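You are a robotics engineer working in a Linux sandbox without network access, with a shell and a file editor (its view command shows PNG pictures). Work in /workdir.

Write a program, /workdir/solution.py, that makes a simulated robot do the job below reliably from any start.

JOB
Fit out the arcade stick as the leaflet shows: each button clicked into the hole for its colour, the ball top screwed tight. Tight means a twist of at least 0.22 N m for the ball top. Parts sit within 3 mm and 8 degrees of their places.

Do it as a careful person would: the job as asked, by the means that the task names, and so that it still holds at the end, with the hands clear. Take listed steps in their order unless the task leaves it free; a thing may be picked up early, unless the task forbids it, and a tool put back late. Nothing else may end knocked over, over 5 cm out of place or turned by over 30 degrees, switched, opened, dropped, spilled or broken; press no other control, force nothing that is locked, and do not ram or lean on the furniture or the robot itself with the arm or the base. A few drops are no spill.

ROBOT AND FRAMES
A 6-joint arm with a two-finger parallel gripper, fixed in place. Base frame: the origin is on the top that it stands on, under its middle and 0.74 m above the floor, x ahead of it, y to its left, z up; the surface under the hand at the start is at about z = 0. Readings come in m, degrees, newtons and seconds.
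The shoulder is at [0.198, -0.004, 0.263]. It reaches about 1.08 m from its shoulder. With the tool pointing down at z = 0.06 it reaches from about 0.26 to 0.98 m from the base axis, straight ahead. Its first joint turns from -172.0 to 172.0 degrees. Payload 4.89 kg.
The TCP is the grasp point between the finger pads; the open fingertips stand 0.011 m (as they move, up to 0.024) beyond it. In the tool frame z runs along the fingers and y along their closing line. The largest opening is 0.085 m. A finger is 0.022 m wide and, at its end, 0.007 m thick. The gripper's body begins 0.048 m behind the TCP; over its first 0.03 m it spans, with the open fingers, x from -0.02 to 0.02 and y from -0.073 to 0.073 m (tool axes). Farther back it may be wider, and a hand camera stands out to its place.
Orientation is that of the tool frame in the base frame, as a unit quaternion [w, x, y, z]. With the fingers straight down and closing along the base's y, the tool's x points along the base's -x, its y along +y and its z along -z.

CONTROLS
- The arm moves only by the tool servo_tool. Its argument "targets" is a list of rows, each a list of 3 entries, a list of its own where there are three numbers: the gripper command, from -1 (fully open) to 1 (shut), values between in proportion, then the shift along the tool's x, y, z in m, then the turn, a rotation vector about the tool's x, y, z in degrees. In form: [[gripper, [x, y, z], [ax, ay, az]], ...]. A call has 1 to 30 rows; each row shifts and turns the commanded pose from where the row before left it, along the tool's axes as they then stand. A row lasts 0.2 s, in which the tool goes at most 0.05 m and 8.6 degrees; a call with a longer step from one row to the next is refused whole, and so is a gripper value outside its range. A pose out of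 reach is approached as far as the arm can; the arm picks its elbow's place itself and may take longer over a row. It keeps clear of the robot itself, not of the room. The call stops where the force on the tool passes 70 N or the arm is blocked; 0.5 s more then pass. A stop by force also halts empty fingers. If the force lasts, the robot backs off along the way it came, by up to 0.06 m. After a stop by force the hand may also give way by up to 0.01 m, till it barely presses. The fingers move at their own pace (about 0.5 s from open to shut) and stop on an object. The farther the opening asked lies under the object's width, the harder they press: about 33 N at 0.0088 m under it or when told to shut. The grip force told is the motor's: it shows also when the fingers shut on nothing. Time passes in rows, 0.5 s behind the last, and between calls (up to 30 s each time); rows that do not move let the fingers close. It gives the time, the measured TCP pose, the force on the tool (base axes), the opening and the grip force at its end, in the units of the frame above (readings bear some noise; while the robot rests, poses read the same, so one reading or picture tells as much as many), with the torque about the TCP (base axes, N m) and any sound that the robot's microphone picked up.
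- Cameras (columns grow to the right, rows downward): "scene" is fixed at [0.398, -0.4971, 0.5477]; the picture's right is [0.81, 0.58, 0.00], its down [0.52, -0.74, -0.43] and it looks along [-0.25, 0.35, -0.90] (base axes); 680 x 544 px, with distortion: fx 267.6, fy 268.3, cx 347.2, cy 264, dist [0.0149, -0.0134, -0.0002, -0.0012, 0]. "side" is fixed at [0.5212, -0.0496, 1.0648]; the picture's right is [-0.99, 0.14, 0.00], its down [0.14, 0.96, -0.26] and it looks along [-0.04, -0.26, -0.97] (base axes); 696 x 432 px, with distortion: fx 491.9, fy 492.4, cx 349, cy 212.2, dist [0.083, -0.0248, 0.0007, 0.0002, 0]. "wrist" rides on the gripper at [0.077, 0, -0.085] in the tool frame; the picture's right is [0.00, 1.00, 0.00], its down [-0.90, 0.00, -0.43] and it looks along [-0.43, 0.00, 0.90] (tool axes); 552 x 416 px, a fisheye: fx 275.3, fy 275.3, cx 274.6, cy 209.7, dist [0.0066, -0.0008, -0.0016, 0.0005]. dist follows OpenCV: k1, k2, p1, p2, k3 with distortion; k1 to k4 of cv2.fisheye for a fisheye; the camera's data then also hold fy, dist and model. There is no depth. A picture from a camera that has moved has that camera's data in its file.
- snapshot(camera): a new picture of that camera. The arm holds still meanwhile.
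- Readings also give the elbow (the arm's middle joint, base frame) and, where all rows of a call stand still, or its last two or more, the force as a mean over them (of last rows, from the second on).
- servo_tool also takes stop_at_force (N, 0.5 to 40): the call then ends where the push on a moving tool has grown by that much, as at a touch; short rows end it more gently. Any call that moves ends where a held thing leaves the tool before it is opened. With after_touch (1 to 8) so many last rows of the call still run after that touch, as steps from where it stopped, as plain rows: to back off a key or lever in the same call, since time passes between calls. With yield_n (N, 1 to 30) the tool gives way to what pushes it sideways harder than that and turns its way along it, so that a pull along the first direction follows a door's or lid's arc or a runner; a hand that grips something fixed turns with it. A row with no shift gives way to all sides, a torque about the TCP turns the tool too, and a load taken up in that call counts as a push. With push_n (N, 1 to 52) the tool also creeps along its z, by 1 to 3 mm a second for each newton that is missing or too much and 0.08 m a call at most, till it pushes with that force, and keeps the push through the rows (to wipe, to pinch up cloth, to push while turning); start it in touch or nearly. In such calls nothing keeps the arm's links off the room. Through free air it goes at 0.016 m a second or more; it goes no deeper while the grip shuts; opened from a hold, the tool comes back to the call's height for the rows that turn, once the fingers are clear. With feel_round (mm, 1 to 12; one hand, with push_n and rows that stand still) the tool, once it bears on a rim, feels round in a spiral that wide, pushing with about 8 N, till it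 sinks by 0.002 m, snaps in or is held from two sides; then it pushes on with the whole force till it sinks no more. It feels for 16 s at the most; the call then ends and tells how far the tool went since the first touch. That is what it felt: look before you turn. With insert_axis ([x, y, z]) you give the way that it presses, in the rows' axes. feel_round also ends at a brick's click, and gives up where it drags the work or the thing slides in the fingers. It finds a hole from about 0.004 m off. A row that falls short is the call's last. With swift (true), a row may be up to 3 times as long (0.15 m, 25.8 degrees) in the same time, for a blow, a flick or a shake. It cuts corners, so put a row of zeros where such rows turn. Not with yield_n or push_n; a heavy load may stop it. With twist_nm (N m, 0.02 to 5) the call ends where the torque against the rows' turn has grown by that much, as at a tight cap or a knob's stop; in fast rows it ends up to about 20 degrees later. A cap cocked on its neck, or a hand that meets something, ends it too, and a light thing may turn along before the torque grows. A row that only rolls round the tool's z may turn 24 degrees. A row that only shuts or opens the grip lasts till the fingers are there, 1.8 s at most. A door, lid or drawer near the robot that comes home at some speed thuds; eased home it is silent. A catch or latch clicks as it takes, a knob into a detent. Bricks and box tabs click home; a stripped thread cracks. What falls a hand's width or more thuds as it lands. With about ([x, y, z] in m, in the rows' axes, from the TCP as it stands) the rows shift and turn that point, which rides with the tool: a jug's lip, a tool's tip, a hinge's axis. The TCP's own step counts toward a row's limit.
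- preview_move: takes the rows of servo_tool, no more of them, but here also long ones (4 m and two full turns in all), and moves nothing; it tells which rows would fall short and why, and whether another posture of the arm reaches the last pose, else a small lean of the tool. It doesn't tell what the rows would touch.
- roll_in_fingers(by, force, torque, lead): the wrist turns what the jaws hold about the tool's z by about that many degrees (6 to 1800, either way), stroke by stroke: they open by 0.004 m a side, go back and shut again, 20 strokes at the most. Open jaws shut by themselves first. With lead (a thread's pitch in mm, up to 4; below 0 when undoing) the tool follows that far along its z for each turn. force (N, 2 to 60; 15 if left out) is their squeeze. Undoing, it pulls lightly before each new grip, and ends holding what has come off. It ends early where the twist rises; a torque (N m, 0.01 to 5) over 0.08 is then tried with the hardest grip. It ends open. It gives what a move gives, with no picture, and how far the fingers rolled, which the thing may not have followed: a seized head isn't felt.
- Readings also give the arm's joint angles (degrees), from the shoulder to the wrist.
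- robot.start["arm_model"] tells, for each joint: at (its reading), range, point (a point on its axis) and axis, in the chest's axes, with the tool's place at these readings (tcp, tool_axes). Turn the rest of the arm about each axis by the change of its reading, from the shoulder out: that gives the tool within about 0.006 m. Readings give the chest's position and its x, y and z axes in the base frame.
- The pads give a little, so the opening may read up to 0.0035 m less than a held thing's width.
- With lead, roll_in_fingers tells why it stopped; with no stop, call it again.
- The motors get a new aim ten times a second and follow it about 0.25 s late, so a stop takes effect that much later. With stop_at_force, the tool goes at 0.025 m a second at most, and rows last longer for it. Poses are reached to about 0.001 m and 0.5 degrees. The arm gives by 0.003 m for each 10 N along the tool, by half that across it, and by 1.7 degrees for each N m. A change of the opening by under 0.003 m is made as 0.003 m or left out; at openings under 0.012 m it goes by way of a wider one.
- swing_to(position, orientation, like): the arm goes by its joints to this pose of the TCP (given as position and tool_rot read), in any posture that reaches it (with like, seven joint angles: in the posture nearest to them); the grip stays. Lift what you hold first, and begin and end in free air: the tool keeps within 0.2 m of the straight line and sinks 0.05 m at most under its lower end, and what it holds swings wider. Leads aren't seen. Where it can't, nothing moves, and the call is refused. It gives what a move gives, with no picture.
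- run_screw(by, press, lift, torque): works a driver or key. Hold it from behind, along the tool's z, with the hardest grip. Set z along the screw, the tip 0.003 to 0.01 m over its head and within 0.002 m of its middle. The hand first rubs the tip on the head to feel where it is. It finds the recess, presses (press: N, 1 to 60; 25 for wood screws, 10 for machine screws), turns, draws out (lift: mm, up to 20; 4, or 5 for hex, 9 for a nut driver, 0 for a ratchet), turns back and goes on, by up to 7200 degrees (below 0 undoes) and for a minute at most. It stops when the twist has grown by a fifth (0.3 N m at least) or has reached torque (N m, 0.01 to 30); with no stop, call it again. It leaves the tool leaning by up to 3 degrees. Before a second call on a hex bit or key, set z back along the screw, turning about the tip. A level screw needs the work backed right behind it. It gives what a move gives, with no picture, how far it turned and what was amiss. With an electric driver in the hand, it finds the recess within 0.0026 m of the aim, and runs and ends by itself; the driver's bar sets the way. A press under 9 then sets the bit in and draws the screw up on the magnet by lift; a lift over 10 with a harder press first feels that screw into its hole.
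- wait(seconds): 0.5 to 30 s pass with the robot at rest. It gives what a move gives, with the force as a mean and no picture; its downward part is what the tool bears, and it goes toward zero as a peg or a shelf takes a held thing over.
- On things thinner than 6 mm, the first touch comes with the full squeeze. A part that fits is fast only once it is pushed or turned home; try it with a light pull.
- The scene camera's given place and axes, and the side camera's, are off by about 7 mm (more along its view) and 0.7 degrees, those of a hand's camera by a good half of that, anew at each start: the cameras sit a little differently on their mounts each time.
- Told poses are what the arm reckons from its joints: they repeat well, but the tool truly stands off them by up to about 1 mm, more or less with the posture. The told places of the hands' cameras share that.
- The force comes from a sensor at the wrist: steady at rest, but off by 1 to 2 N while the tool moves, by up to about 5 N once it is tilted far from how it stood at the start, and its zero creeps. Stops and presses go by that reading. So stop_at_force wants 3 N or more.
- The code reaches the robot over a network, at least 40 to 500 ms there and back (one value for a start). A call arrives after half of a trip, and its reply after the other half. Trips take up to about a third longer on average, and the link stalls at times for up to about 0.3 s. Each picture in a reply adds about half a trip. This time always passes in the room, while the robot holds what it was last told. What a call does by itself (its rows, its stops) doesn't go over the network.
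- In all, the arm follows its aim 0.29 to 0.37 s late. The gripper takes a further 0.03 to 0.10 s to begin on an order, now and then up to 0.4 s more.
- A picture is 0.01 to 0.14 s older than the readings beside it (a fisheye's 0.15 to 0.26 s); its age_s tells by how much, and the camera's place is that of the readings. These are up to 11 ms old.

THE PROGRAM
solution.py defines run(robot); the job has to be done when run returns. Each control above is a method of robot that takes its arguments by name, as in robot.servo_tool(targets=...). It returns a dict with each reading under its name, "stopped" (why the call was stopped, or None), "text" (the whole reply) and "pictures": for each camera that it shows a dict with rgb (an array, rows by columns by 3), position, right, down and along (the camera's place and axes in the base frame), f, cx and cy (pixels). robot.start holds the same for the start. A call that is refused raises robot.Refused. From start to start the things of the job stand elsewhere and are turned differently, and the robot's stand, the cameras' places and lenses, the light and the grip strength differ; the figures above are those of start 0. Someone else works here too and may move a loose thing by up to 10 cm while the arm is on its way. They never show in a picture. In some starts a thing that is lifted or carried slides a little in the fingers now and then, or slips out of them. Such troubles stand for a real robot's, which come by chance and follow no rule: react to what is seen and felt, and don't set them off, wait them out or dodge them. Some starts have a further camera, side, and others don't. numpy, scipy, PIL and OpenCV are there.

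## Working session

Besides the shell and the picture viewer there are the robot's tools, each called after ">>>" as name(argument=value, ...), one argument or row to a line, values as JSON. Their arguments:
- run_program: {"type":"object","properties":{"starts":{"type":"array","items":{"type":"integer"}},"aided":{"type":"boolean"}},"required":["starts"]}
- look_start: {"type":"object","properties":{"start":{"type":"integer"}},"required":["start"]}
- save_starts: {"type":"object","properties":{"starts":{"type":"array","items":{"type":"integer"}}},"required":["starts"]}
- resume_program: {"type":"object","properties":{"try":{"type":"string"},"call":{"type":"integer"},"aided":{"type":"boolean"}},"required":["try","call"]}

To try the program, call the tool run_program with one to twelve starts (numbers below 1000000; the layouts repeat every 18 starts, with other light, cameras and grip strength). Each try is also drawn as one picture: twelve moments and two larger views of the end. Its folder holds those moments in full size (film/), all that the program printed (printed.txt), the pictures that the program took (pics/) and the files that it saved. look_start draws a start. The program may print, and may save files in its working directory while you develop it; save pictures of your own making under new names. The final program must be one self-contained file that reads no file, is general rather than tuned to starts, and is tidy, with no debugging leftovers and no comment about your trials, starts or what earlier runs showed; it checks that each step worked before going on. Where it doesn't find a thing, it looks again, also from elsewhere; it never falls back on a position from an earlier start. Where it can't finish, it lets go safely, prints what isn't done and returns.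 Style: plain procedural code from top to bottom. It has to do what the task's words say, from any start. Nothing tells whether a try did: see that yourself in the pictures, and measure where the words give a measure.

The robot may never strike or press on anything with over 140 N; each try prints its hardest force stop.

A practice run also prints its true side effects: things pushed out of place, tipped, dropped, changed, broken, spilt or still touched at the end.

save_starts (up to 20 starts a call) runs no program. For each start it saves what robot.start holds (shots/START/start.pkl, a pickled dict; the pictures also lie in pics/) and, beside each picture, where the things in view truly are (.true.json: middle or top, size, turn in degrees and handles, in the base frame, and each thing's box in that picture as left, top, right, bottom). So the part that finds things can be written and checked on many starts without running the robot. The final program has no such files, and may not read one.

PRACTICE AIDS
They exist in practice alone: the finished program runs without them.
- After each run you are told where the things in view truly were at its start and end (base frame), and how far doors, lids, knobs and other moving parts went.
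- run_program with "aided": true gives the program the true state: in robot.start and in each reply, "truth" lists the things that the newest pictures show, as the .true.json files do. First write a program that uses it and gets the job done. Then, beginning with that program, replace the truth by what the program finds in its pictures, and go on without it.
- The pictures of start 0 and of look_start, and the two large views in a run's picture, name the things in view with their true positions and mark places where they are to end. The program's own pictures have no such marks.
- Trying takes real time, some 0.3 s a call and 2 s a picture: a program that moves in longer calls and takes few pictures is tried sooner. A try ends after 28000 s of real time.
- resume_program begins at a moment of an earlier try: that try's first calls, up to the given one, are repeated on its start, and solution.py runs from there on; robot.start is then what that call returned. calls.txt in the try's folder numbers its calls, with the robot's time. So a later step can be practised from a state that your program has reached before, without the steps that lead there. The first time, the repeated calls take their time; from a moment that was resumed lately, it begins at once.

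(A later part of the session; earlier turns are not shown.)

```bash
cd /workdir; wc -l src/*.py; cat src/1_const.py src/2_arm.py src/3_move.py
```

```text
  113 src/1_const.py
  132 src/2_arm.py
  146 src/3_move.py
  109 src/4_camera.py
  160 src/5_case.py
  286 src/6_parts.py
  249 src/7_hand.py
  204 src/8_fit.py
 1399 total
"""Fits out the arcade stick: back row of buttons, front row, shaft sleeve, dust washer, ball top.

Lengths are in metres. The kit frame has its origin on the table under the middle of the case,
x toward the buttons' end of the case, y toward the leaflet and z up.
"""
from types import SimpleNamespace

import cv2
import numpy as np
from scipy.optimize import least_squares
from scipy.spatial.transform import Rotation

UP = np.array([0.0, 0.0, 1.0])

# The kit, in the kit frame. The holes are listed in the leaflet's order.
MAT_Z, RAIL_Z, PANEL_Z = 0.008, 0.023, 0.060
BOARD_HALF, CASE_HALF, RAIL_WIDTH = (0.350, 0.145), (0.154, 0.104), 0.012
HOLE_COLOURS = ["white", "yellow", "orange", "red", "white", "green", "teal", "blue"]
HOLES = np.array([[113.75, 22.75, 60], [77.25, 29.75, 60], [40.75, 29.75, 60], [4.25, 15.75, 60],
                  [106.75, -17.25, 60], [70.25, -10.25, 60], [33.75, -10.25, 60], [-2.75, -24.25, 60]]) / 1000
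HOLE_RADIUS = 0.0152
SHAFT = np.array([-0.085, -0.0022, PANEL_Z])
SHAFT_HEIGHT = 0.039
STUDS = [(-0.280, 0.0, 0.012, 0.019), (-0.225, 0.075, 0.003, 0.018), (-0.225, -0.075, 0.003, 0.018)]  # x, y, radius, top
LEAFLET_FOOT, LEAFLET_HALF, LEAFLET_TOP, LEAFLET_LEAN = 0.1635, 0.210, 0.265, np.radians(28)
WALL_Y = 0.37
NEAR_STATIONS = [(0.27, 0.03), (0.0, 0.03), (-0.25, 0.03)]
FAR_STATIONS = [(-0.42, 0.15), (-0.35, -0.20), (0.0, -0.22), (0.35, -0.20), (0.48, 0.0), (0.35, 0.22), (0.1, 0.12), (-0.1, 0.12)]

# What goes where, in the leaflet's order: kind, colour, and the place of the part's reference point once it is fitted.
STEPS = [("button", colour, hole + 0.002 * UP) for colour, hole in zip(HOLE_COLOURS, HOLES)]
STEPS += [("sleeve", "brass", SHAFT + 0.0145 * UP), ("washer", "white", SHAFT + 0.002 * UP), ("ball", "red", SHAFT + 0.044 * UP)]
TIGHT, THREAD_PITCH = 0.22, 1.0  # N m, mm

# The parts are solids of revolution, from `low` to `high` about a reference point and within `span` of it.
# `pieces` are their convex pieces as (radius, height) lists. The pads close on the axis at the height `grip`,
# which then lies one of `depths` behind the fingertips. A grasp may lean by `lean` degrees to fit the part at once.
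BALL_RADIUS, WASHER_BORE, BUTTON_BODY = 0.0175, 0.0073, 0.0293
SHAPES = {
    "button": SimpleNamespace(radius=0.0165, low=-0.024, high=0.007, span=0.027, grip=0.0, depths=(0.005, 0.003), lean=20, pieces=[
        [(0.0120, -0.0239), (0.0146, -0.0206), (0.0147, -0.0010)],
        [(0.0165, -0.0010), (0.0165, 0.0011), (0.0155, 0.0021)],
        [(0.0122, 0.0020), (0.0122, 0.0051), (0.0095, 0.0067), (0.0040, 0.0071)]]),
    "sleeve": SimpleNamespace(radius=0.007, low=-0.0145, high=0.0145, span=0.016, grip=0.007, depths=(0.006, 0.003), lean=0, pieces=[
        [(0.0064, -0.0146), (0.0064, 0.0146)]]),
    "washer": SimpleNamespace(radius=0.019, low=-0.002, high=0.0, span=0.019, grip=-0.001, depths=(0.004,), lean=20, pieces=[
        [(0.019, -0.0002), (0.019, 0.0)]]),
    "ball": SimpleNamespace(radius=BALL_RADIUS, low=-0.0152, high=BALL_RADIUS, span=BALL_RADIUS, grip=0.0, depths=(0.009, 0.005), lean=0, pieces=[
        [(BALL_RADIUS * np.cos(a), BALL_RADIUS * np.sin(a)) for a in np.radians(np.arange(-85, 90, 10))]]),
}
SHAPES["head"] = SimpleNamespace(pieces=SHAPES["button"].pieces[1:])  # what shows of a button in its hole
# Hue, its spread and the least saturation of each colour but white.
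HUES = {"red": (1, 14, 0.55), "orange": (25, 12, 0.62), "yellow": (50, 14, 0.58), "brass": (56, 15, 0.43),
        "green": (119, 20, 0.40), "teal": (178, 18, 0.50), "blue": (224, 20, 0.48)}

# The robot.
SHOULDER = np.array([0.06, 0.0, 0.263])
UPPER_ARM, FOREARM, ARM_OFFSET, WRIST_LINK, HAND_LENGTH = 0.425, 0.392, 0.134, 0.100, 0.242
JOINT_LOW = np.radians([-160, -85, 14, -55, 20, -168])
JOINT_HIGH = np.radians([160, 105, 160, 260, 160, 168])
PLATE_MIDDLE, PLATE_HALF = np.array([0.022, -0.050, 0.085]), np.array([0.143, 0.172, 0.017])
MAST, FOOT_RADIUS = np.array([-0.08, -0.18, 0.0]), 0.120
EASY_REACH, FULL_REACH, FULL_OPENING = 0.84, 1.10, 0.085
STAND_OFF, FINGER_ROOM = 0.05, 0.011


class Setback(Exception):
    """Something did not go as planned; the step may be begun again."""


# ---------------------------------------------------------------- geometry

def unit(v):
    return v / np.maximum(np.linalg.norm(v, axis=-1, keepdims=True), 1e-12)


def dot(a, b):
    return np.sum(a * b, axis=-1)


def turn(axis, degrees):
    """Rotation matrices about a unit axis."""
    return Rotation.from_rotvec(np.radians(degrees)[..., None] * np.asarray(axis)).as_matrix()


def angle_between(a, b):
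    return np.degrees(np.arccos(np.clip(dot(a, b), -1, 1)))


def frame_along(axis):
    """A rotation matrix whose z column is the given axis."""
    x = unit(np.cross([0.0, 1.0, 0.0] if abs(axis[1]) < 0.9 else [1.0, 0.0, 0.0], axis))
    return np.column_stack([x, np.cross(axis, x), axis])


def tool_axes(heading, pitch=0.0):
    """Tool pointing down, looking toward `heading`; at a pitch of 25 degrees its camera looks straight down."""
    return turn(UP, heading) @ np.diag([-1.0, 1.0, -1.0]) @ turn([0, 1, 0], pitch)


def circle(count):
    a = np.linspace(0, 2 * np.pi, count, endpoint=False)
    return np.column_stack([np.cos(a), np.sin(a), np.zeros(count)])


def from_kit(kit, points):
    return np.asarray(points) @ turn(UP, kit.heading).T + kit.origin


def to_kit(kit, points):
    return (np.asarray(points) - kit.origin) @ turn(UP, kit.heading)


# ---------------------------------------------------------------- the arm and what it must keep clear of

def joints_for(p, axes):
    """Joint angles (elbow up) for tool poses; NaN where a pose is out of reach or of a joint's range."""
    x, z = axes[..., 0], axes[..., 2]
    w = p - HAND_LENGTH * z - SHOULDER
    with np.errstate(invalid="ignore"):
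        q1 = np.arctan2(w[..., 1], w[..., 0]) - np.arcsin(ARM_OFFSET / np.hypot(w[..., 0], w[..., 1]))
        ahead = np.stack([np.cos(q1), np.sin(q1), 0 * q1], -1)
        side = np.cross(UP, ahead)
        link = unit(np.cross(z, side))
        v = w - WRIST_LINK * link
        out, high = dot(v, ahead), v[..., 2]
        q3 = np.arccos((out ** 2 + high ** 2 - UPPER_ARM ** 2 - FOREARM ** 2) / (2 * UPPER_ARM * FOREARM))
        q2 = np.arctan2(out, high) - np.arctan2(FOREARM * np.sin(q3), UPPER_ARM + FOREARM * np.cos(q3))
        q4 = q2 + q3 + np.arctan2(link[..., 2], dot(link, ahead))
        q5 = np.arccos(np.clip(dot(z, side), -1, 1))
    q6 = np.arctan2(-dot(x, np.cross(z, link)), -dot(x, link))
    return np.stack([q1, q2, q3, q4, q5, q6], -1)


def within_range(q, slack=0.0):
    return np.all((q > JOINT_LOW - slack) & (q < JOINT_HIGH + slack), axis=-1)


def arm_at(q):
    """Tool pose, and the places of the arm's joints, for joint angles."""
    q1, q2, q3, q4, q5, q6 = (q[..., i, None] for i in range(6))
    ahead = np.concatenate([np.cos(q1), np.sin(q1), 0 * q1], -1)
    side = np.cross(UP, ahead)
    elbow = SHOULDER + UPPER_ARM * (np.sin(q2) * ahead + np.cos(q2) * UP)
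    wrist1 = elbow + FOREARM * (np.sin(q2 + q3) * ahead + np.cos(q2 + q3) * UP)
    link = np.cos(q4 - q2 - q3) * ahead + np.sin(q4 - q2 - q3) * UP
    wrist2 = wrist1 + ARM_OFFSET * side
    wrist3 = wrist2 + WRIST_LINK * link
    z = np.cos(q5) * side + np.sin(q5) * np.cross(side, link)
    x = -np.cos(q6) * link - np.sin(q6) * np.cross(z, link)
    return SimpleNamespace(p=wrist3 + HAND_LENGTH * z, axes=np.stack([x, np.cross(z, x), z], -1), side=side,
                           elbow=elbow, wrist1=wrist1, wrist2=wrist2, wrist3=wrist3, link=link)


def tip_reach(opening):
    """How far the fingertips stand beyond the TCP."""
    return np.interp(opening, [0, 0.014, 0.033, 0.045, 0.060, 0.085], [0.0243, 0.0243, 0.0233, 0.0218, 0.019, 0.011])


def hand_balls(opening):
    """The hand as balls (x, y, z, radius) in the tool frame; the bulkier members include a margin."""
    tip, half = tip_reach(opening), opening / 2
    balls = []
    for s in (-1, 1):
        for x in (-0.009, -0.003, 0.003, 0.009):
            balls += [(x, s * (half + y), tip - z, 0.002) for y in (0.002, 0.0058) for z in (0.002, 0.009, 0.018)]
        for x in (-0.006, 0.006):
            balls += [(x, s * (half + 0.007), tip - 0.028, 0.007), (x, s * (half + 0.009), tip - 0.041, 0.010)]
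        for x in (-0.009, 0.009):
            for t in (0, 1 / 3, 2 / 3, 1):
                balls.append((x, s * ((1 - t) * (half + 0.021) + t * 0.060), (1 - t) * (tip - 0.050) - t * 0.088, 0.014))
        balls += [(0, s * 0.018, z, 0.023) for z in (-0.068, -0.095)]
        balls += [(-0.042, s * 0.010, z, 0.017) for z in (-0.104, -0.122)]
    balls += [(0, 0, z, 0.046) for z in (-0.135, -0.165, -0.200)]
    balls += [(0.081, 0, -0.109, 0.028), (0.052, 0, -0.125, 0.014)]
    return np.array(balls)


def box_distance(points, middle, half):
    d = np.abs(points - middle) - half
    return np.linalg.norm(np.maximum(d, 0), axis=-1) + np.minimum(d.max(-1), 0)


def rod_distance(points, start, axis, length, radius):
    """Distance to a solid cylinder."""
    v = points - start
    along = dot(v, axis)
    outward = np.sqrt(np.maximum(dot(v, v) - along ** 2, 0)) - radius
    endward = np.abs(along - length / 2) - length / 2
    return np.hypot(np.maximum(outward, 0), np.maximum(endward, 0)) + np.minimum(np.maximum(outward, endward), 0)


def leaflet_distance(leaflet, local):
    v = (local - leaflet.origin) @ turn(UP, leaflet.heading)
    front = v[..., 2] * np.sin(LEAFLET_LEAN) - v[..., 1] * np.cos(LEAFLET_LEAN)
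    d = np.stack([np.abs(v[..., 0]) - leaflet.half, front, v[..., 2] - LEAFLET_TOP], -1)
    return np.maximum(np.linalg.norm(np.maximum(d[..., :2], 0), axis=-1) + np.minimum(d[..., :2].max(-1), 0), d[..., 2])


def room_distance(job, points, ignore=()):
    """Distance from points to the nearest thing: table, kit, leaflet, wall, robot stand and loose parts."""
    local = to_kit(job.kit, points)
    folded = np.abs(local)
    d = [local[..., 2], WALL_Y - local[..., 1], leaflet_distance(job.leaflet, local) - 0.004,
         box_distance(local, 0, [*BOARD_HALF, MAT_Z]), box_distance(local, 0, [*CASE_HALF, PANEL_Z]),
         box_distance(folded, [BOARD_HALF[0] - RAIL_WIDTH / 2, 0, 0], [RAIL_WIDTH / 2, BOARD_HALF[1], RAIL_Z]),
         box_distance(points, PLATE_MIDDLE, PLATE_HALF) - 0.002,
         rod_distance(points, np.zeros(3), UP, 0.07, FOOT_RADIUS), rod_distance(points, SHOULDER - 0.17 * UP, UP, 0.25, 0.080),
         rod_distance(points, MAST, UP, 1.2, 0.04)]
    d += [rod_distance(local, np.array([x, y, 0]), UP, top, radius) for x, y, radius, top in STUDS]
    if "shaft" not in ignore:
        d.append(rod_distance(local, SHAFT, UP, SHAFT_HEIGHT, 0.006))
    for part in job.parts:
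        if not any(part is other for other in ignore):
            shape = SHAPES[part.kind]
            if part.measured and part.kind != "ball":
                d.append(rod_distance(points, part.p + shape.low * part.axis, part.axis, shape.high - shape.low, shape.radius))
            else:
                d.append(np.linalg.norm(points - part.p, axis=-1) - (shape.radius if part.measured else shape.radius + 0.008))
    return np.min(d, axis=0)


def clearance(job, p, axes, opening, ignore=(), load=None):
    """Smallest gap between the robot and the room for each tool pose; -1 where the arm cannot take the pose.

    `load` holds further balls that ride with the tool.
    """
    p, axes = np.reshape(p, (-1, 3)), np.reshape(axes, (-1, 3, 3))
    gap = np.full(len(p), -1.0)
    q = joints_for(p, axes)
    balls = hand_balls(opening) if load is None else np.vstack([hand_balls(opening), load])
    for chunk in np.array_split(np.flatnonzero(within_range(q, 1e-3)), len(p) // 500 + 1):
        arm = arm_at(q[chunk])
        hand = p[chunk, None] + balls[:, :3] @ axes[chunk].transpose(0, 2, 1)
        links = np.stack([arm.wrist3, arm.wrist3 - 0.025 * arm.axes[..., 2], arm.wrist2, arm.wrist2 - 0.025 * arm.link,
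                          arm.wrist1, arm.wrist1 - 0.02 * arm.side, 0.75 * arm.wrist1 + 0.25 * arm.elbow,
                          0.5 * (arm.wrist1 + arm.elbow)], 1)
        upper = rod_distance(hand, (SHOULDER + 0.138 * arm.side)[:, None] - 0.07 * unit(arm.elbow - SHOULDER)[:, None],
                             unit(arm.elbow - SHOULDER)[:, None], UPPER_ARM + 0.14, 0.075)
        fore = rod_distance(hand, arm.elbow[:, None], unit(arm.wrist1 - arm.elbow)[:, None], FOREARM + 0.04, 0.05)
        hand_gap = np.minimum(room_distance(job, hand, ignore), np.minimum(upper, fore)) - balls[:, 3]
        gap[chunk] = np.minimum(hand_gap.min(1), room_distance(job, links, ignore).min(1) - 0.065)
    return gap


# ---------------------------------------------------------------- moving

def note_reading(job, reading):
    """Keeps a reply's readings; after a stop the arm's aim is wherever it got to."""
    job.reading = reading
    w, x, y, z = reading["tool_rot"]
    job.p, job.axes = np.array(reading["position"]), Rotation.from_quat([x, y, z, w]).as_matrix()
    job.heard += " " + str(reading.get("heard", ""))
    job.stopped = reading["stopped"] or next((key for key in reading if key.startswith("out of reach")), None)
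    if job.stopped:
        aim_here(job)


def aim_here(job):
    job.aim_p, job.aim_axes = job.p, job.axes


def rows_for(job, poses, p, axes):
    rows = []
    for next_p, next_axes in poses:
        rows.append([job.grip, ((next_p - p) @ axes).tolist(),
                     Rotation.from_matrix(axes.T @ next_axes).as_rotvec(degrees=True).tolist()])
        p, axes = next_p, next_axes
    return rows


def follow(job, poses, **options):
    """Leads the tool through poses, a row for each. Tells whether it got to the last."""
    for first in range(0, len(poses), 30):
        some = poses[first:first + 30]
        rows = rows_for(job, some, job.aim_p, job.aim_axes)
        job.aim_p, job.aim_axes = some[-1]
        note_reading(job, job.robot.servo_tool(targets=rows, **options))
        if job.stopped:
            return False
    return True


def stand_still(job, rows=1, **options):
    return follow(job, [(job.aim_p, job.aim_axes)] * rows, **options)


def set_opening(job, opening):
    grip = float(np.clip(1 - 2 * opening / FULL_OPENING, -1, 1))
    if abs(grip - job.grip) > 1e-6:
        job.grip = grip
        stand_still(job)


def eased(steps):
    """Fractions of a way that starts and ends gently and never goes faster than 1 / steps a row."""
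    ramp = np.array([0.3, 0.65])
    speeds = np.concatenate([ramp, np.ones(max(0, int(np.ceil(steps - 1.9)))), ramp[::-1]])
    return np.cumsum(speeds) / speeds.sum()


def line(p0, axes0, p1, axes1, step=0.03):
    spin = Rotation.from_matrix(axes0.T @ axes1).as_rotvec()
    steps = max(np.linalg.norm(p1 - p0) / step, np.degrees(np.linalg.norm(spin)) / 8)
    return [(p0 + t * (p1 - p0), axes0 @ Rotation.from_rotvec(t * spin).as_matrix()) for t in eased(steps)]


def arc(p0, axes0, p1, axes1, step=0.042):
    """Poses on the way that turns all joints evenly; None if an end is out of reach."""
    q0, q1 = joints_for(p0, axes0), joints_for(p1, axes1)
    if np.isnan(q0 + q1).any():
        return None
    fine = arm_at(np.linspace(q0, q1, 21))
    spins = Rotation.from_matrix(fine.axes[:-1].transpose(0, 2, 1) @ fine.axes[1:]).magnitude()
    steps = 20 * max(np.linalg.norm(np.diff(fine.p, axis=0), axis=1).max() / step, np.degrees(spins.max()) / 8.2)
    way = arm_at(q0 + eased(steps)[:, None] * (q1 - q0))
    return list(zip(way.p, way.axes))


def move_straight(job, p, axes=None, step=0.03, **options):
    way = line(job.aim_p, job.aim_axes, p, job.aim_axes if axes is None else axes, step)
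    return follow(job, way + way[-1:], **options)


def feel_to(job, p, force=4.0):
    """Goes slowly toward p and stops at a touch. Tells whether the way was free."""
    return move_straight(job, p, step=0.005, stop_at_force=force)


def settle(job, p, axes):
    """Trims the tool, in free air, onto a pose."""
    for _ in range(3):
        if np.linalg.norm(job.p - p) < 0.0003:
            return
        aim_here(job)
        follow(job, line(job.p, job.axes, p, axes)[1::2] + [(p, axes)])


def way_gap(job, way, opening, ignore=(), load=None):
    return clearance(job, np.array([p for p, _ in way]), np.array([a for _, a in way]), opening, ignore, load)


def pose_aloft(p, axes, height):
    """A pose above p with the tool pointing down, in easy reach and with about the same wrist angle."""
    flat = (p - SHOULDER) * [1, 1, 0]
    aloft = SHOULDER * [1, 1, 0] + unit(flat) * np.clip(np.linalg.norm(flat), 0.36, 0.80) + UP * max(height, p[2])
    q = joints_for(aloft, tool_axes(0))
    q[5] = np.clip(np.nan_to_num(joints_for(p, axes)[5]), JOINT_LOW[5], JOINT_HIGH[5])
    return aloft, arm_at(q).axes


def plan_travel(job, p, axes):
    """Stretches of a way to a pose that keep clear of everything known; None if there is none."""
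    here, goal = (job.aim_p, job.aim_axes), (p, axes)
    opening = job.reading["opening"]
    load = None if job.held is None else np.array([[*job.held.offset, SHAPES[job.held.kind].span]])
    ignore = () if job.held is None else (job.held,)
    first, last = way_gap(job, [here, goal], opening, ignore, load)
    routes = [[goal]]
    for height in (0.14, 0.20, 0.27, 0.34):
        raised = [(np.array([*end[:2], max(end[2], height)]), end_axes) for end, end_axes in (here, goal)]
        aloft = [pose_aloft(*here, height), pose_aloft(*goal, height)]
        routes += [[raised[0], goal], [raised[1], goal], raised + [goal], [aloft[0], goal], [aloft[1], goal], aloft + [goal]]
    best, best_margin = None, -0.012
    for route in routes:
        stretches = [arc(*a, *b, 0.042 if job.held is None else 0.028) for a, b in zip([here] + route, route)]
        if any(stretch is None for stretch in stretches):
            continue
        way = sum(stretches, [])
        places = np.array([q for q, _ in way])
        wanted = np.minimum.reduce([np.full(len(way), 0.02),
                                    first + 0.15 * np.linalg.norm(places - here[0], axis=1),
                                    last + 0.15 * np.linalg.norm(places - p, axis=1)])
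        margin = np.min(way_gap(job, way, opening, ignore, load) - wanted)
        if margin > best_margin:
            best, best_margin = stretches, margin
        if margin > -0.002:
            break
    return best


def travel(job, p, axes):
    """Goes through free air to a pose. Tells whether it got there."""
    aim_here(job)
    stretches = plan_travel(job, p, axes)
    if stretches is None:
        return False
    stretches[-1] += [(p, axes)]
    return all(follow(job, stretch) for stretch in stretches)
```

```bash
cd /workdir; cat src/7_hand.py
```

```text
# ---------------------------------------------------------------- taking and setting down

def make_hold(kind, **changes):
    """A way to hold a part. The pads close to `width` on the point of its axis at `height`, which then lies `depth`
    behind the fingertips and `aside` from their middle. The tool leans from the axis by `lean` and is rolled by `roll`."""
    shape = SHAPES[kind]
    usual = dict(width=2 * shape.radius, height=shape.grip, depth=shape.depths[0], aside=0, lean=0, roll=0, cost=0)
    return SimpleNamespace(**{**usual, **changes})


def ways_to_hold(kind):
    """The holds for a kind of part. A flat washer is taken with the pads' corners, feeling down from just above it."""
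    shape = SHAPES[kind]
    leans = [0, *np.outer([10, 20, 30, 42, 54, 66, 78, 90, 105, 120, 135], [1, -1]).ravel()]
    holds = [make_hold(kind, lean=lean) for lean in leans]
    if kind == "washer":
        return holds + [make_hold(kind, lean=lean, depth=-0.001, aside=-np.sign(lean) * 0.011, cost=50) for lean in (20, -20)]
    holds += [make_hold(kind, lean=lean, depth=shape.depths[1], cost=30) for lean in leans]
    holds += [make_hold(kind, lean=lean, depth=0.003, aside=aside, cost=50) for lean in leans for aside in (0.006, -0.006)]
    if kind != "ball":
        holds += [make_hold(kind, lean=90, roll=roll, width=shape.high - shape.low, height=(shape.high + shape.low) / 2,
                            depth=0.004, aside=aside, cost=40 + 20 * bool(aside)) for roll in (90, -90) for aside in (0, 0.007, -0.007)]
    if kind == "button":
        holds += [make_hold(kind, lean=lean, width=BUTTON_BODY, height=-0.014, cost=20) for lean in (*leans[-8:], 150, -150)]
    return holds


def hold_poses(hold, p, frames):
    """Tool poses that hold a part at p; `frames` have the part's axis as z, and as y the line that the tool leans about."""
    axes = frames @ tool_axes(0, hold.lean) @ turn(UP, hold.roll)
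    return p + hold.height * frames[..., 2] - axes @ [hold.aside, 0, tip_reach(hold.width) - hold.depth], axes


def stroke_gap(job, width, p, axes, ignore):
    """Clearance of the fingers, open and closed on a part, at tool poses, and of the open hand on its way there."""
    gap = clearance(job, p, axes, width, ignore)
    for back in (0, 0.015, 0.03, STAND_OFF):
        free = gap > 0
        gap[free] = np.minimum(gap[free], clearance(job, p[free] - back * axes[free, :, 2], axes[free], width + FINGER_ROOM, ignore))
    return gap


def tightness(gap):
    """A cost that grows as a clearance shrinks."""
    return np.where(gap > 0.0004, 60 * ramp(gap, 0.003, 0) + 25 * ramp(gap, 0.008, 0), np.inf)


def resting_places(job, part, tilt):
    """Free places on the panel or the mat for a part with this tilt, as (reference point, cost)."""
    shape = SHAPES[part.kind]
    height = {0: -shape.low}.get(tilt, shape.radius)
    on_panel = [(x, y) for x in (-0.12, -0.05) for y in (-0.06, 0.06)] + [(0.03, -0.075), (0.10, -0.07)]
    on_mat = [(s * x, y) for s in (-1, 1) for x in (0.21, 0.25, 0.29) for y in (-0.09, -0.045, 0, 0.045, 0.09)]
    spots = from_kit(job.kit, np.column_stack([on_panel + on_mat, np.zeros(len(on_panel + on_mat))]))
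    spots[:, 2] = floor_height(job, spots)
    rings = spots[:, None] + np.vstack([r * circle(12) for r in (0, 0.012, 0.024, 0.036)]) + 0.008 * UP
    free = room_distance(job, rings, (part,)).min(1) > 0.0065
    free &= np.linalg.norm((spots - SHOULDER)[:, :2], axis=1) < EASY_REACH
    panel_cost = 5 if tilt == 0 else 60
    places = [(spot + height * UP, panel_cost * (i < len(on_panel)) + 10 * np.linalg.norm(spot - part.p))
              for i, spot in enumerate(spots) if free[i]]
    return sorted(places, key=lambda place: place[1])[:12]


def plan_release(job, part, hold, places, tilt, wrist):
    """The best tool pose to hold the part at one of the places, tilted so, as (cost, p, axes).

    A part that is laid on its side has to lie so that it can be stood up next.
    """
    frames = turn(UP, np.arange(0, 360, 15)) @ turn([0, 1, 0], -np.copysign(tilt, hold.lean))
    next_hold = make_hold(part.kind, lean=np.copysign(54, hold.lean), depth=0.003, aside=np.copysign(0.006, hold.lean))
    best = (np.inf, None, None)
    for place, cost in places:
        p, axes = hold_poses(hold, place, frames)
        q = joints_for(p, axes)
        cost = cost + tightness(stroke_gap(job, hold.width, p, axes, (part, "shaft") if len(places) == 1 else (part,)))
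        cost += 0.01 * angle_between(axes[..., 2], -UP) ** 2 + np.nan_to_num(2 * np.abs(q[:, 5] - wrist) + 20 * np.abs(np.cos(q[:, 4])))
        if tilt and cost.min() < best[0]:
            cost += np.minimum(0.5 * tightness(stroke_gap(job, next_hold.width, *hold_poses(next_hold, place, frames), (part,))), 100)
        if cost.min() < best[0]:
            best = (cost.min(), p[cost.argmin()], axes[cost.argmin()])
    return best


def release_point(kind, seat):
    """Where a part's reference point is when the hand lets go of it at its seat."""
    return seat + {"button": 0.013, "sleeve": 0.001, "washer": 0.008, "ball": 0.007}[kind] * UP


def grasp_options(job, part, holds, axis):
    """For each hold, the best tool pose to take a part that has this axis, as (cost, hold, axis, p, axes)."""
    level = unit(np.cross(UP, axis + 1e-6))
    frames = np.column_stack([np.cross(level, axis), level, axis]) @ turn(UP, np.arange(0, 360, 10))
    wrist = joints_for(job.p, job.axes)[5]
    options = []
    for hold in holds:
        p, axes = hold_poses(hold, part.p, frames)
        tool_tilt = angle_between(axes[..., 2], -UP)
        p, axes, tool_tilt = p[tool_tilt < 80], axes[tool_tilt < 80], tool_tilt[tool_tilt < 80]
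        if len(p):
            cost = tightness(stroke_gap(job, hold.width, p, axes, (part,))) + hold.cost + 0.01 * tool_tilt ** 2 + 0.5 * abs(hold.lean)
            cost += np.nan_to_num(2 * np.abs(joints_for(p, axes)[:, 5] - wrist)) + 40 * np.abs(axes[:, 2, 1])
            options.append((cost.min(), hold, axis, p[cost.argmin()], axes[cost.argmin()]))
    return options


def plan_move(job, part, seat):
    """How to take a part: so that it can go to its seat at once, else so that it can be set down more handily."""
    holds = ways_to_hold(part.kind)
    options = grasp_options(job, part, holds, part.axis)
    if part.kind == "sleeve" and part.axis[2] < 0.5:
        options += grasp_options(job, part, holds, -part.axis)
    lying = {"button": 84, "sleeve": 90, "washer": 0, "ball": 90}[part.kind]
    best = SimpleNamespace(cost=np.inf)
    for cost, hold, axis, p, axes in sorted(options, key=lambda option: option[0]):
        goals = [(0, [(release_point(part.kind, seat), 0)], 0)] if abs(hold.lean) <= SHAPES[part.kind].lean else []
        goals += [(60, None, 0), (250, None, lying)]
        for extra, places, tilt in goals:
            if cost + extra < best.cost and abs(hold.lean) - tilt < 80:
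                more, end_p, end_axes = plan_release(job, part, hold, places or resting_places(job, part, tilt), tilt, joints_for(p, axes)[5])
                if cost + extra + more < best.cost:
                    best = SimpleNamespace(cost=cost + extra + more, hold=hold, axis=axis, p=p, axes=axes, direct=places is not None,
                                           end_p=end_p, end_axes=end_axes)
    print("plan", part.kind, part.colour, np.round(best.cost), np.isfinite(best.cost) and (np.array(list(vars(best.hold).values())), best.direct, "tilt", angle_between(best.axes[:, 2], -UP).round(), to_kit(job.kit, best.end_p), angle_between(best.end_axes[:, 2], -UP).round()))  # DEV
    return best if np.isfinite(best.cost) else None


def holding(job):
    """Do the fingers press on something of about the held part's width?"""
    return job.reading["grip_force"] > 8 and -0.0045 < job.reading["opening"] - job.held.width < 0.004


def others_in_place(job, view, part):
    """Does a view show the part's loose neighbours where they are thought to be?"""
    for other in job.parts:
        near = other is not part and not other.fitted and np.linalg.norm(other.p - part.p) < 0.16 and other.score > 0.4
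        if near and in_sight(job, view.p[None], other.p, (other,))[0]:
            pixels = project(view, other.p + np.vstack([r * circle(8) for r in (0.003, 0.008, 0.014)]))[None]
            if sample(view.free, pixels).min() > 0.5 and sample(likeness(view, other.colour), pixels).mean() < 0.05:
                return False
    return True


def reach_for(job, part, plan):
    """Brings the open fingers round a part, after a last look that it and its neighbours have stayed put."""
    set_opening(job, plan.hold.width + FINGER_ROOM)
    if not travel(job, plan.p - STAND_OFF * plan.axes[:, 2], plan.axes):
        raise Setback("the way to the part was not free")
    view = look(job)
    seen = fit_outline([view], part.kind, part.colour, part.p, part.axis, [0.01, 0.01, 1e-4, 1e-5, 1e-5, 1e-5], reaches=(5, 3, 2, 2))
    print("before grasp", (seen.p - part.p) * 1e3, round(seen.score, 2))  # DEV
    if seen.score < 0.3 or np.linalg.norm(seen.p - part.p) > 0.003:
        raise Setback("the part has moved")
    if job.reading["time_s"] > job.listed_at + 45 and not others_in_place(job, view, part):
        survey(job, NEAR_STATIONS)
        raise Setback("another part has moved")
    goal, part.p = plan.p + seen.p - part.p, seen.p
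    aim_here(job)
    move_straight(job, goal - 0.034 * plan.axes[:, 2], plan.axes)
    if not feel_to(job, goal):
        raise Setback("the fingers met something")
    settle(job, goal, plan.axes)


def take(job, part, plan):
    """Takes hold of a part and lifts it."""
    reach_for(job, part, plan)
    squeezes = [0.010]
    if plan.hold.depth < 0:
        set_opening(job, 0.042)
        feel_to(job, job.aim_p - 0.007 * UP, 3.0)
        move_straight(job, job.aim_p - 0.002 * UP)
        squeezes = [0.001, 0.005, 0.010]
    for squeeze in squeezes:
        set_opening(job, plan.hold.width - squeeze)
        stand_still(job, 2)
    job.held = part
    view = look(job)
    part.width, part.held_axis, part.taken_at = plan.hold.width, plan.axis @ plan.axes, (job.p, plan.axes)
    part.offset = (part.p - job.p) @ job.axes
    part.offset[1] = -plan.hold.height * part.held_axis[1]
    if not holding(job):
        job.held = None
        raise Setback("the grip is not on the part")
    fit_in_hand(job, view)  # DEV
    rises = [0.05 * UP, -0.05 * plan.axes[:, 2]]
    gaps = [way_gap(job, line(job.p, plan.axes, job.p + rise, plan.axes, 0.01)[2:], job.reading["opening"], (part,)).min() for rise in rises]
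    if not move_straight(job, job.aim_p + rises[np.minimum(gaps, 0.004).argmax()], step=0.015) or not holding(job):
        raise Setback("the part was lost in lifting")


def held_point(job):
    return job.p + job.axes @ job.held.offset


def fit_in_hand(job, view):
    """Sees how the held part sits in the fingers."""
    part = job.held
    view.free = np.ones_like(view.free)
    give = 1e-5 if part.kind == "ball" else 0.1
    seen = fit_outline([view], part.kind, part.colour, held_point(job), job.axes @ part.held_axis,
                       [0.003, 0.0003, 0.003, 1e-5, give, 1e-5], job.axes, reaches=(8, 6, 4, 3, 2, 2))
    print("in hand", part.kind, ((seen.p - job.p) @ job.axes - part.offset) * 1e3, angle_between(seen.axis @ job.axes, part.held_axis).round(1), round(seen.score, 2))  # DEV
    return seen


def carry(job, p, axes):
    """Carries the held part to a tool pose."""
    if not travel(job, p, axes) or not holding(job):
        raise Setback("the part did not get there")


def let_go(job):
    """Opens the fingers and draws them back along the tool."""
    part = job.held
    part.p, part.axis, job.held = held_point(job), job.axes @ part.held_axis, None
    set_opening(job, part.width + 0.007)
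    stand_still(job)
    move_straight(job, job.aim_p - STAND_OFF * job.aim_axes[:, 2], step=0.015)


def set_down(job, p, axes):
    """Lowers the held part until it rests, and lets go."""
    carry(job, p + 0.03 * UP, axes)
    fit_in_hand(job, look(job))  # DEV
    aim_here(job)
    move_straight(job, p + 0.015 * UP, axes)
    feel_to(job, p - 0.006 * UP, 3.0)
    let_go(job)


def recover(job):
    """Gets the hand empty and into free air. A held part goes back to where it was taken from."""
    aim_here(job)
    if job.held is not None and holding(job):
        move_straight(job, job.p + 0.04 * UP, step=0.015)
        try:
            set_down(job, *job.held.taken_at)
        except Setback:
            if holding(job):
                feel_to(job, job.aim_p - job.aim_p[2] * UP)
                let_go(job)
        job.held = None
    else:
        job.held = None
        set_opening(job, max(job.reading["opening"], 0.045))
        move_straight(job, job.aim_p - 0.04 * job.aim_axes[:, 2], step=0.015)
```

```bash
cd /workdir; cat src/8_fit.py; cat dev/wrap.py dev/build.sh dev/lg.sh
```

```text
# ---------------------------------------------------------------- fitting the parts

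def upright(axes):
    """The tool pointing straight down, with its fingers turned as they are."""
    return tool_axes(np.degrees(np.arctan2(-axes[0, 1], axes[1, 1])))


def line_up(job, point, axes):
    """Brings the held part's reference point, in free air, exactly to a point."""
    for gain in (1.0, 0.7, 0.7):
        aim_here(job)
        move_straight(job, job.p + gain * (point - axes @ job.held.offset - job.p), axes, step=0.015)
        view = look(job)
        print("line up", (held_point(job) - point) * 1e3)  # DEV
        if np.linalg.norm((held_point(job) - point)[:2]) < 0.0004:
            break
    fit_in_hand(job, view)  # DEV
    aim_here(job)


def lower_onto(job, plan, seat):
    """Carries the held part over its seat and lowers it there, feeling for the way if it catches."""
    kind = job.held.kind
    goal = release_point(kind, seat)
    entry = job.kit.origin[2] + PANEL_Z + SHAFT_HEIGHT * (kind != "button") - SHAPES[kind].low
    carry(job, plan.end_p + (entry + 0.025 - goal[2]) * UP, plan.end_axes)
    fit_in_hand(job, look(job))  # DEV
    line_up(job, np.array([*goal[:2], entry + 0.005]), plan.end_axes)
    job.offered = True
    for _ in range(3):
        over = held_point(job)[2] - goal[2]
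        move_straight(job, job.aim_p - over * UP, step=0.005, **({"stop_at_force": 5.0} if over > 0 else {}))
        print("lowered", (held_point(job) - goal) * 1e3, bool(job.stopped), job.reading["force"])  # DEV
        if not holding(job):
            raise Setback("the part was lost")
        if held_point(job)[2] < goal[2] + 0.0015:
            return
        stand_still(job, 2, push_n=6, feel_round=4, insert_axis=(-UP @ job.axes).tolist())
        print("felt round", (held_point(job) - goal) * 1e3, job.stopped)  # DEV
        aim_here(job)
    job.ball_in_doubt = kind == "ball"
    raise Setback("the part did not go home")


def height_over_seat(view, kind, colour, seat):
    """How far above its seat a view shows a part; infinite if it is not there."""
    kind = "head" if kind == "button" else kind
    seen = fit_outline([view], kind, colour, seat, UP, [0.0007, 0.0007, 0.004, 1e-5, 1e-5, 1e-5], reaches=(8, 6, 4, 3, 2))
    inside = 0.7 * outline(view, kind, seen.p, UP)[1] + 0.3 * project(view, seen.p)
    filled = sample(likeness(view, colour), inside[None]).mean()
    print("seat", kind, colour, (seen.p - seat) * 1e3, round(seen.score, 2), round(filled, 2))  # DEV
    return seen.p[2] - seat[2] if seen.score > 0.4 and filled > 0.3 else np.inf


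def is_seated(job, kind, colour, seat, tolerance):
    """Looks whether a part sits at its seat: from where the hand is, if it is above it, then from other sides."""
    set_opening(job, FULL_OPENING)
    views = [look(job)] if np.linalg.norm((job.p - seat)[:2]) < 0.04 else []
    while not any(height_over_seat(view, kind, colour, seat) < tolerance for view in views[-1:]):
        view = go_and_look(job, seat + 0.01 * UP, (0.19, 0.23), (-10, 5), views) if len(views) < 3 else None
        if view is None:
            return False
        views.append(view)
    return True


def bring(job, kind, colour, seat):
    """Finds a part, stands it up or moves it into the open if need be, and lowers it onto its seat. It is still held then."""
    for _ in range(5):
        part = find_part(job, kind, colour)
        plan = plan_move(job, part, seat)
        if plan is None:
            raise Setback("no way was found to take the part")
        take(job, part, plan)
        if plan.direct:
            lower_onto(job, plan, seat)
            return
        job.ball_in_doubt = False
        set_down(job, plan.end_p, plan.end_axes)
    raise Setback("the part could not be stood up")


def over_seat(job, p, opening):
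    """Takes the upright hand to a place above the panel, turning it no more than it has to."""
    set_opening(job, opening)
    for spin in (0, 30, -30, 60, -60, 90, -90, 180):
        axes = turn(UP, spin) @ upright(job.axes)
        if clearance(job, p, axes, opening)[0] > 0.003 and travel(job, p, axes):
            return
    raise Setback("the way to the seat was not free")


def click_in(job, seat):
    """Presses a button that lies in its hole, with the shut fingertips, until it clicks."""
    top = seat + (SHAPES["button"].high + tip_reach(0)) * UP
    over_seat(job, top + 0.018 * UP, 0)
    feel_to(job, top - 0.004 * UP)
    loose = job.p[2]
    print("touch", (job.p - top) * 1e3)  # DEV
    for force in (20, 28, 36):
        feel_to(job, job.aim_p - 0.018 * UP, force)
        print("press", force, (job.p - top) * 1e3, job.heard.strip())  # DEV
        if "snap" in job.heard:
            break
    sunk = loose - job.p[2] > 0.0008 and job.p[2] < top[2] + 0.001
    move_straight(job, top + 0.04 * UP)
    if "snap" not in job.heard and not sunk:
        raise Setback("the button did not click")


def roll_ball(job, by, torque):
    """Turns the ball top on by strokes. Tells whether the twist rose to the torque."""
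    note_reading(job, job.robot.roll_in_fingers(by=by, force=20, torque=torque, lead=THREAD_PITCH))
    print("rolled", job.p, job.reading["fingers rolled"], job.stopped)  # DEV
    job.grip = 1 - 2 * job.reading["opening"] / FULL_OPENING
    aim_here(job)
    if "nothing" in str(job.stopped):
        raise Setback("the ball top is not in the fingers")
    return "torque asked" in str(job.stopped)


def screw_tight(job, seat):
    """Screws the ball top down the shaft until the twist stands well above the one asked for."""
    hold = (tip_reach(2 * BALL_RADIUS) - SHAPES["ball"].depths[0]) * UP
    if job.held is None:
        over_seat(job, seat + hold + STAND_OFF * UP, 2 * BALL_RADIUS + FINGER_ROOM)
        feel_to(job, seat + hold + 0.003 * UP)
    else:
        feel_to(job, job.aim_p - 0.006 * UP)
    job.held = None
    for torque in TIGHT * np.repeat([1.36, 1.15], [5, 2]):
        tight = roll_ball(job, 720, torque)
        settle(job, np.array([*seat[:2], job.p[2]]), upright(job.axes))
        if tight:
            roll_ball(job, 30, torque)
            break
    move_straight(job, job.aim_p + STAND_OFF * UP, step=0.015)
    if not tight or not is_seated(job, "ball", "red", seat, 0.002):
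        raise Setback("the ball top did not come tight at the end of its thread")


def do_step(job, kind, colour, seat):
    """Fits one part, beginning again after a setback. Tells whether it is done."""
    job.heard, job.offered = "", False
    tolerance = {"button": 0.006, "sleeve": 0.0025, "washer": 0.0025, "ball": 0.009}[kind]
    for _ in range(8):
        print("\n==", kind, colour, job.reading["time_s"])  # DEV
        try:
            if not job.offered or not is_seated(job, kind, colour, seat, tolerance):
                bring(job, kind, colour, seat)
                if kind != "ball":
                    let_go(job)
                    if not is_seated(job, kind, colour, seat, tolerance):
                        raise Setback("the part is not at its seat")
            job.parts = [part for part in job.parts if part.fitted or np.linalg.norm((part.p - seat)[:2]) > 0.02]
            if kind == "button":
                click_in(job, seat)
            if kind == "ball":
                screw_tight(job, seat)
            job.parts.append(SimpleNamespace(kind=kind, colour=colour, p=seat, axis=UP, measured=True, fitted=True))
            return True
        except Setback as setback:
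            print(f"The {colour} {kind}: {setback}.")
            print("SETBACK", job.stopped)  # DEV
            recover(job)
    return False


# ---------------------------------------------------------------- the job

def start_job(robot):
    job = SimpleNamespace(robot=robot, heard="", grip=-1.0, held=None, parts=[], in_vain=[], kit=None, ball_in_doubt=False,
                          leaflet=SimpleNamespace(origin=np.array([0, LEAFLET_FOOT, 0]), heading=0.0, half=LEAFLET_HALF + 0.1))
    note_reading(job, robot.start)
    aim_here(job)
    wrist = robot.start["pictures"]["wrist"]
    job.mount = SimpleNamespace(eye=(np.array(wrist["position"]) - job.p) @ job.axes, gaze=np.array(wrist["along"]) @ job.axes,
                                offset=np.zeros(3), shift=np.zeros(3), spin=np.zeros(3))
    return job


def run(robot):
    job, done = start_job(robot), 0
    try:
        job.kit = find_case(job)
        views = overview(job, NEAR_STATIONS)
        find_leaflet(job, views)
        calibrate(job, views)
        find_leaflet(job, views)
        list_parts(job, views)
        print(job.kit, job.mount, job.leaflet, sep="\n")  # DEV
        for kind, colour, seat in STEPS:
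            if not do_step(job, kind, colour, from_kit(job.kit, seat)):
                break
            done += 1
    except (Setback, robot.Refused) as trouble:
        print(f"Stopped: {trouble}.")
        recover(job)
    if job.kit is not None:
        travel(job, *pose_aloft(job.p, job.axes, 0.3))
    for kind, colour, _ in STEPS[done:]:
        print(f"Not done: the {colour} {kind}.")
    if done == len(STEPS):
        print("All parts are fitted and the ball top is tight.")


# ---- dev wrapper
import pickle, time, traceback, builtins
np.set_printoptions(precision=4, suppress=True, linewidth=200)
_LOG = open("log.txt", "w")
def print(*a, **k): builtins.print(*a, file=_LOG, flush=True)
class _Spy:
    def __init__(s, robot):
        s._r = robot; s.start = robot.start; s.Refused = robot.Refused; s.truth = robot.start.get("truth"); s.n = 0
    def __getattr__(s, name):
        f = getattr(s._r, name)
        def call(**k):
            r = f(**k); s.n += 1
            if name == "snapshot": s.truth = r.get("truth"); s.last = k["camera"]
            elif name != "preview_move":
                extra = {a: b for a, b in r.items() if a not in ('time_s','position','tool_rot','force','torque','opening','grip_force','stopped','pictures','text','truth','joint angles','elbow','chest position','chest axes','arm_model',"joints allow a turn about the tool's z of",'mean force') and not a.startswith('stopped in')}
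                builtins.print(s.n, name, len(k.get('targets', [])), {a: b for a, b in k.items() if a != 'targets'}, 't', r['time_s'], r['position'], 'F', r['force'], 'T', r['torque'], 'op', r['opening'], r['grip_force'], str(r['stopped'])[:90], extra, file=_CALLS, flush=True)
            return r
        return call
_CALLS = open("moves.txt", "w"); _VIEWS = open("views.pkl", "wb")
_look = look
_tag = [""]; _count = [0]
def look(job):
    v = _look(job)
    v.index = _count[0]; _count[0] += 1
    d = {k: x for k, x in vars(v).items() if k not in ("rgb", "light", "maps") and np.size(x) < 100}
    st = {k: getattr(job, k) for k in ("kit", "mount", "leaflet", "held", "aim_p", "aim_axes", "parts")}
    st["parts"] = [SimpleNamespace(**{k: x for k, x in vars(q).items() if k != "views"}) for q in st["parts"]]
    st["held"] = st["held"] and SimpleNamespace(**{k: x for k, x in vars(st["held"]).items() if k != "views"})
    pickle.dump(dict(view=d, truth=job.robot.truth, tag=_tag[0] or "/".join(f.name for f in traceback.extract_stack()[-5:-1]), call=job.robot.n, t=job.reading["time_s"], **st), _VIEWS); _VIEWS.flush()
    return v
_run = run
def run(robot):
    t = time.time()
    try: _run(_Spy(robot))
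    except Exception: traceback.print_exc(file=_LOG); _LOG.flush(); raise
    print("real time", round(time.time() - t), "cpu", round(time.process_time()))
#!/bin/sh
cd /workdir
if [ "$1" = final ]; then cat src/*.py > solution.py; else cat src/*.py $@ dev/wrap.py > solution.py; fi
python3 -m py_compile solution.py && wc -l solution.py
#!/bin/sh
sed 's/namespace//g; s/np.float64//g; s/np.float32//g; s/np.int64//g; s/array//g; s/  */ /g' $1/log.txt | grep -v '^ \[' | cut -c1-${2:-190}
```

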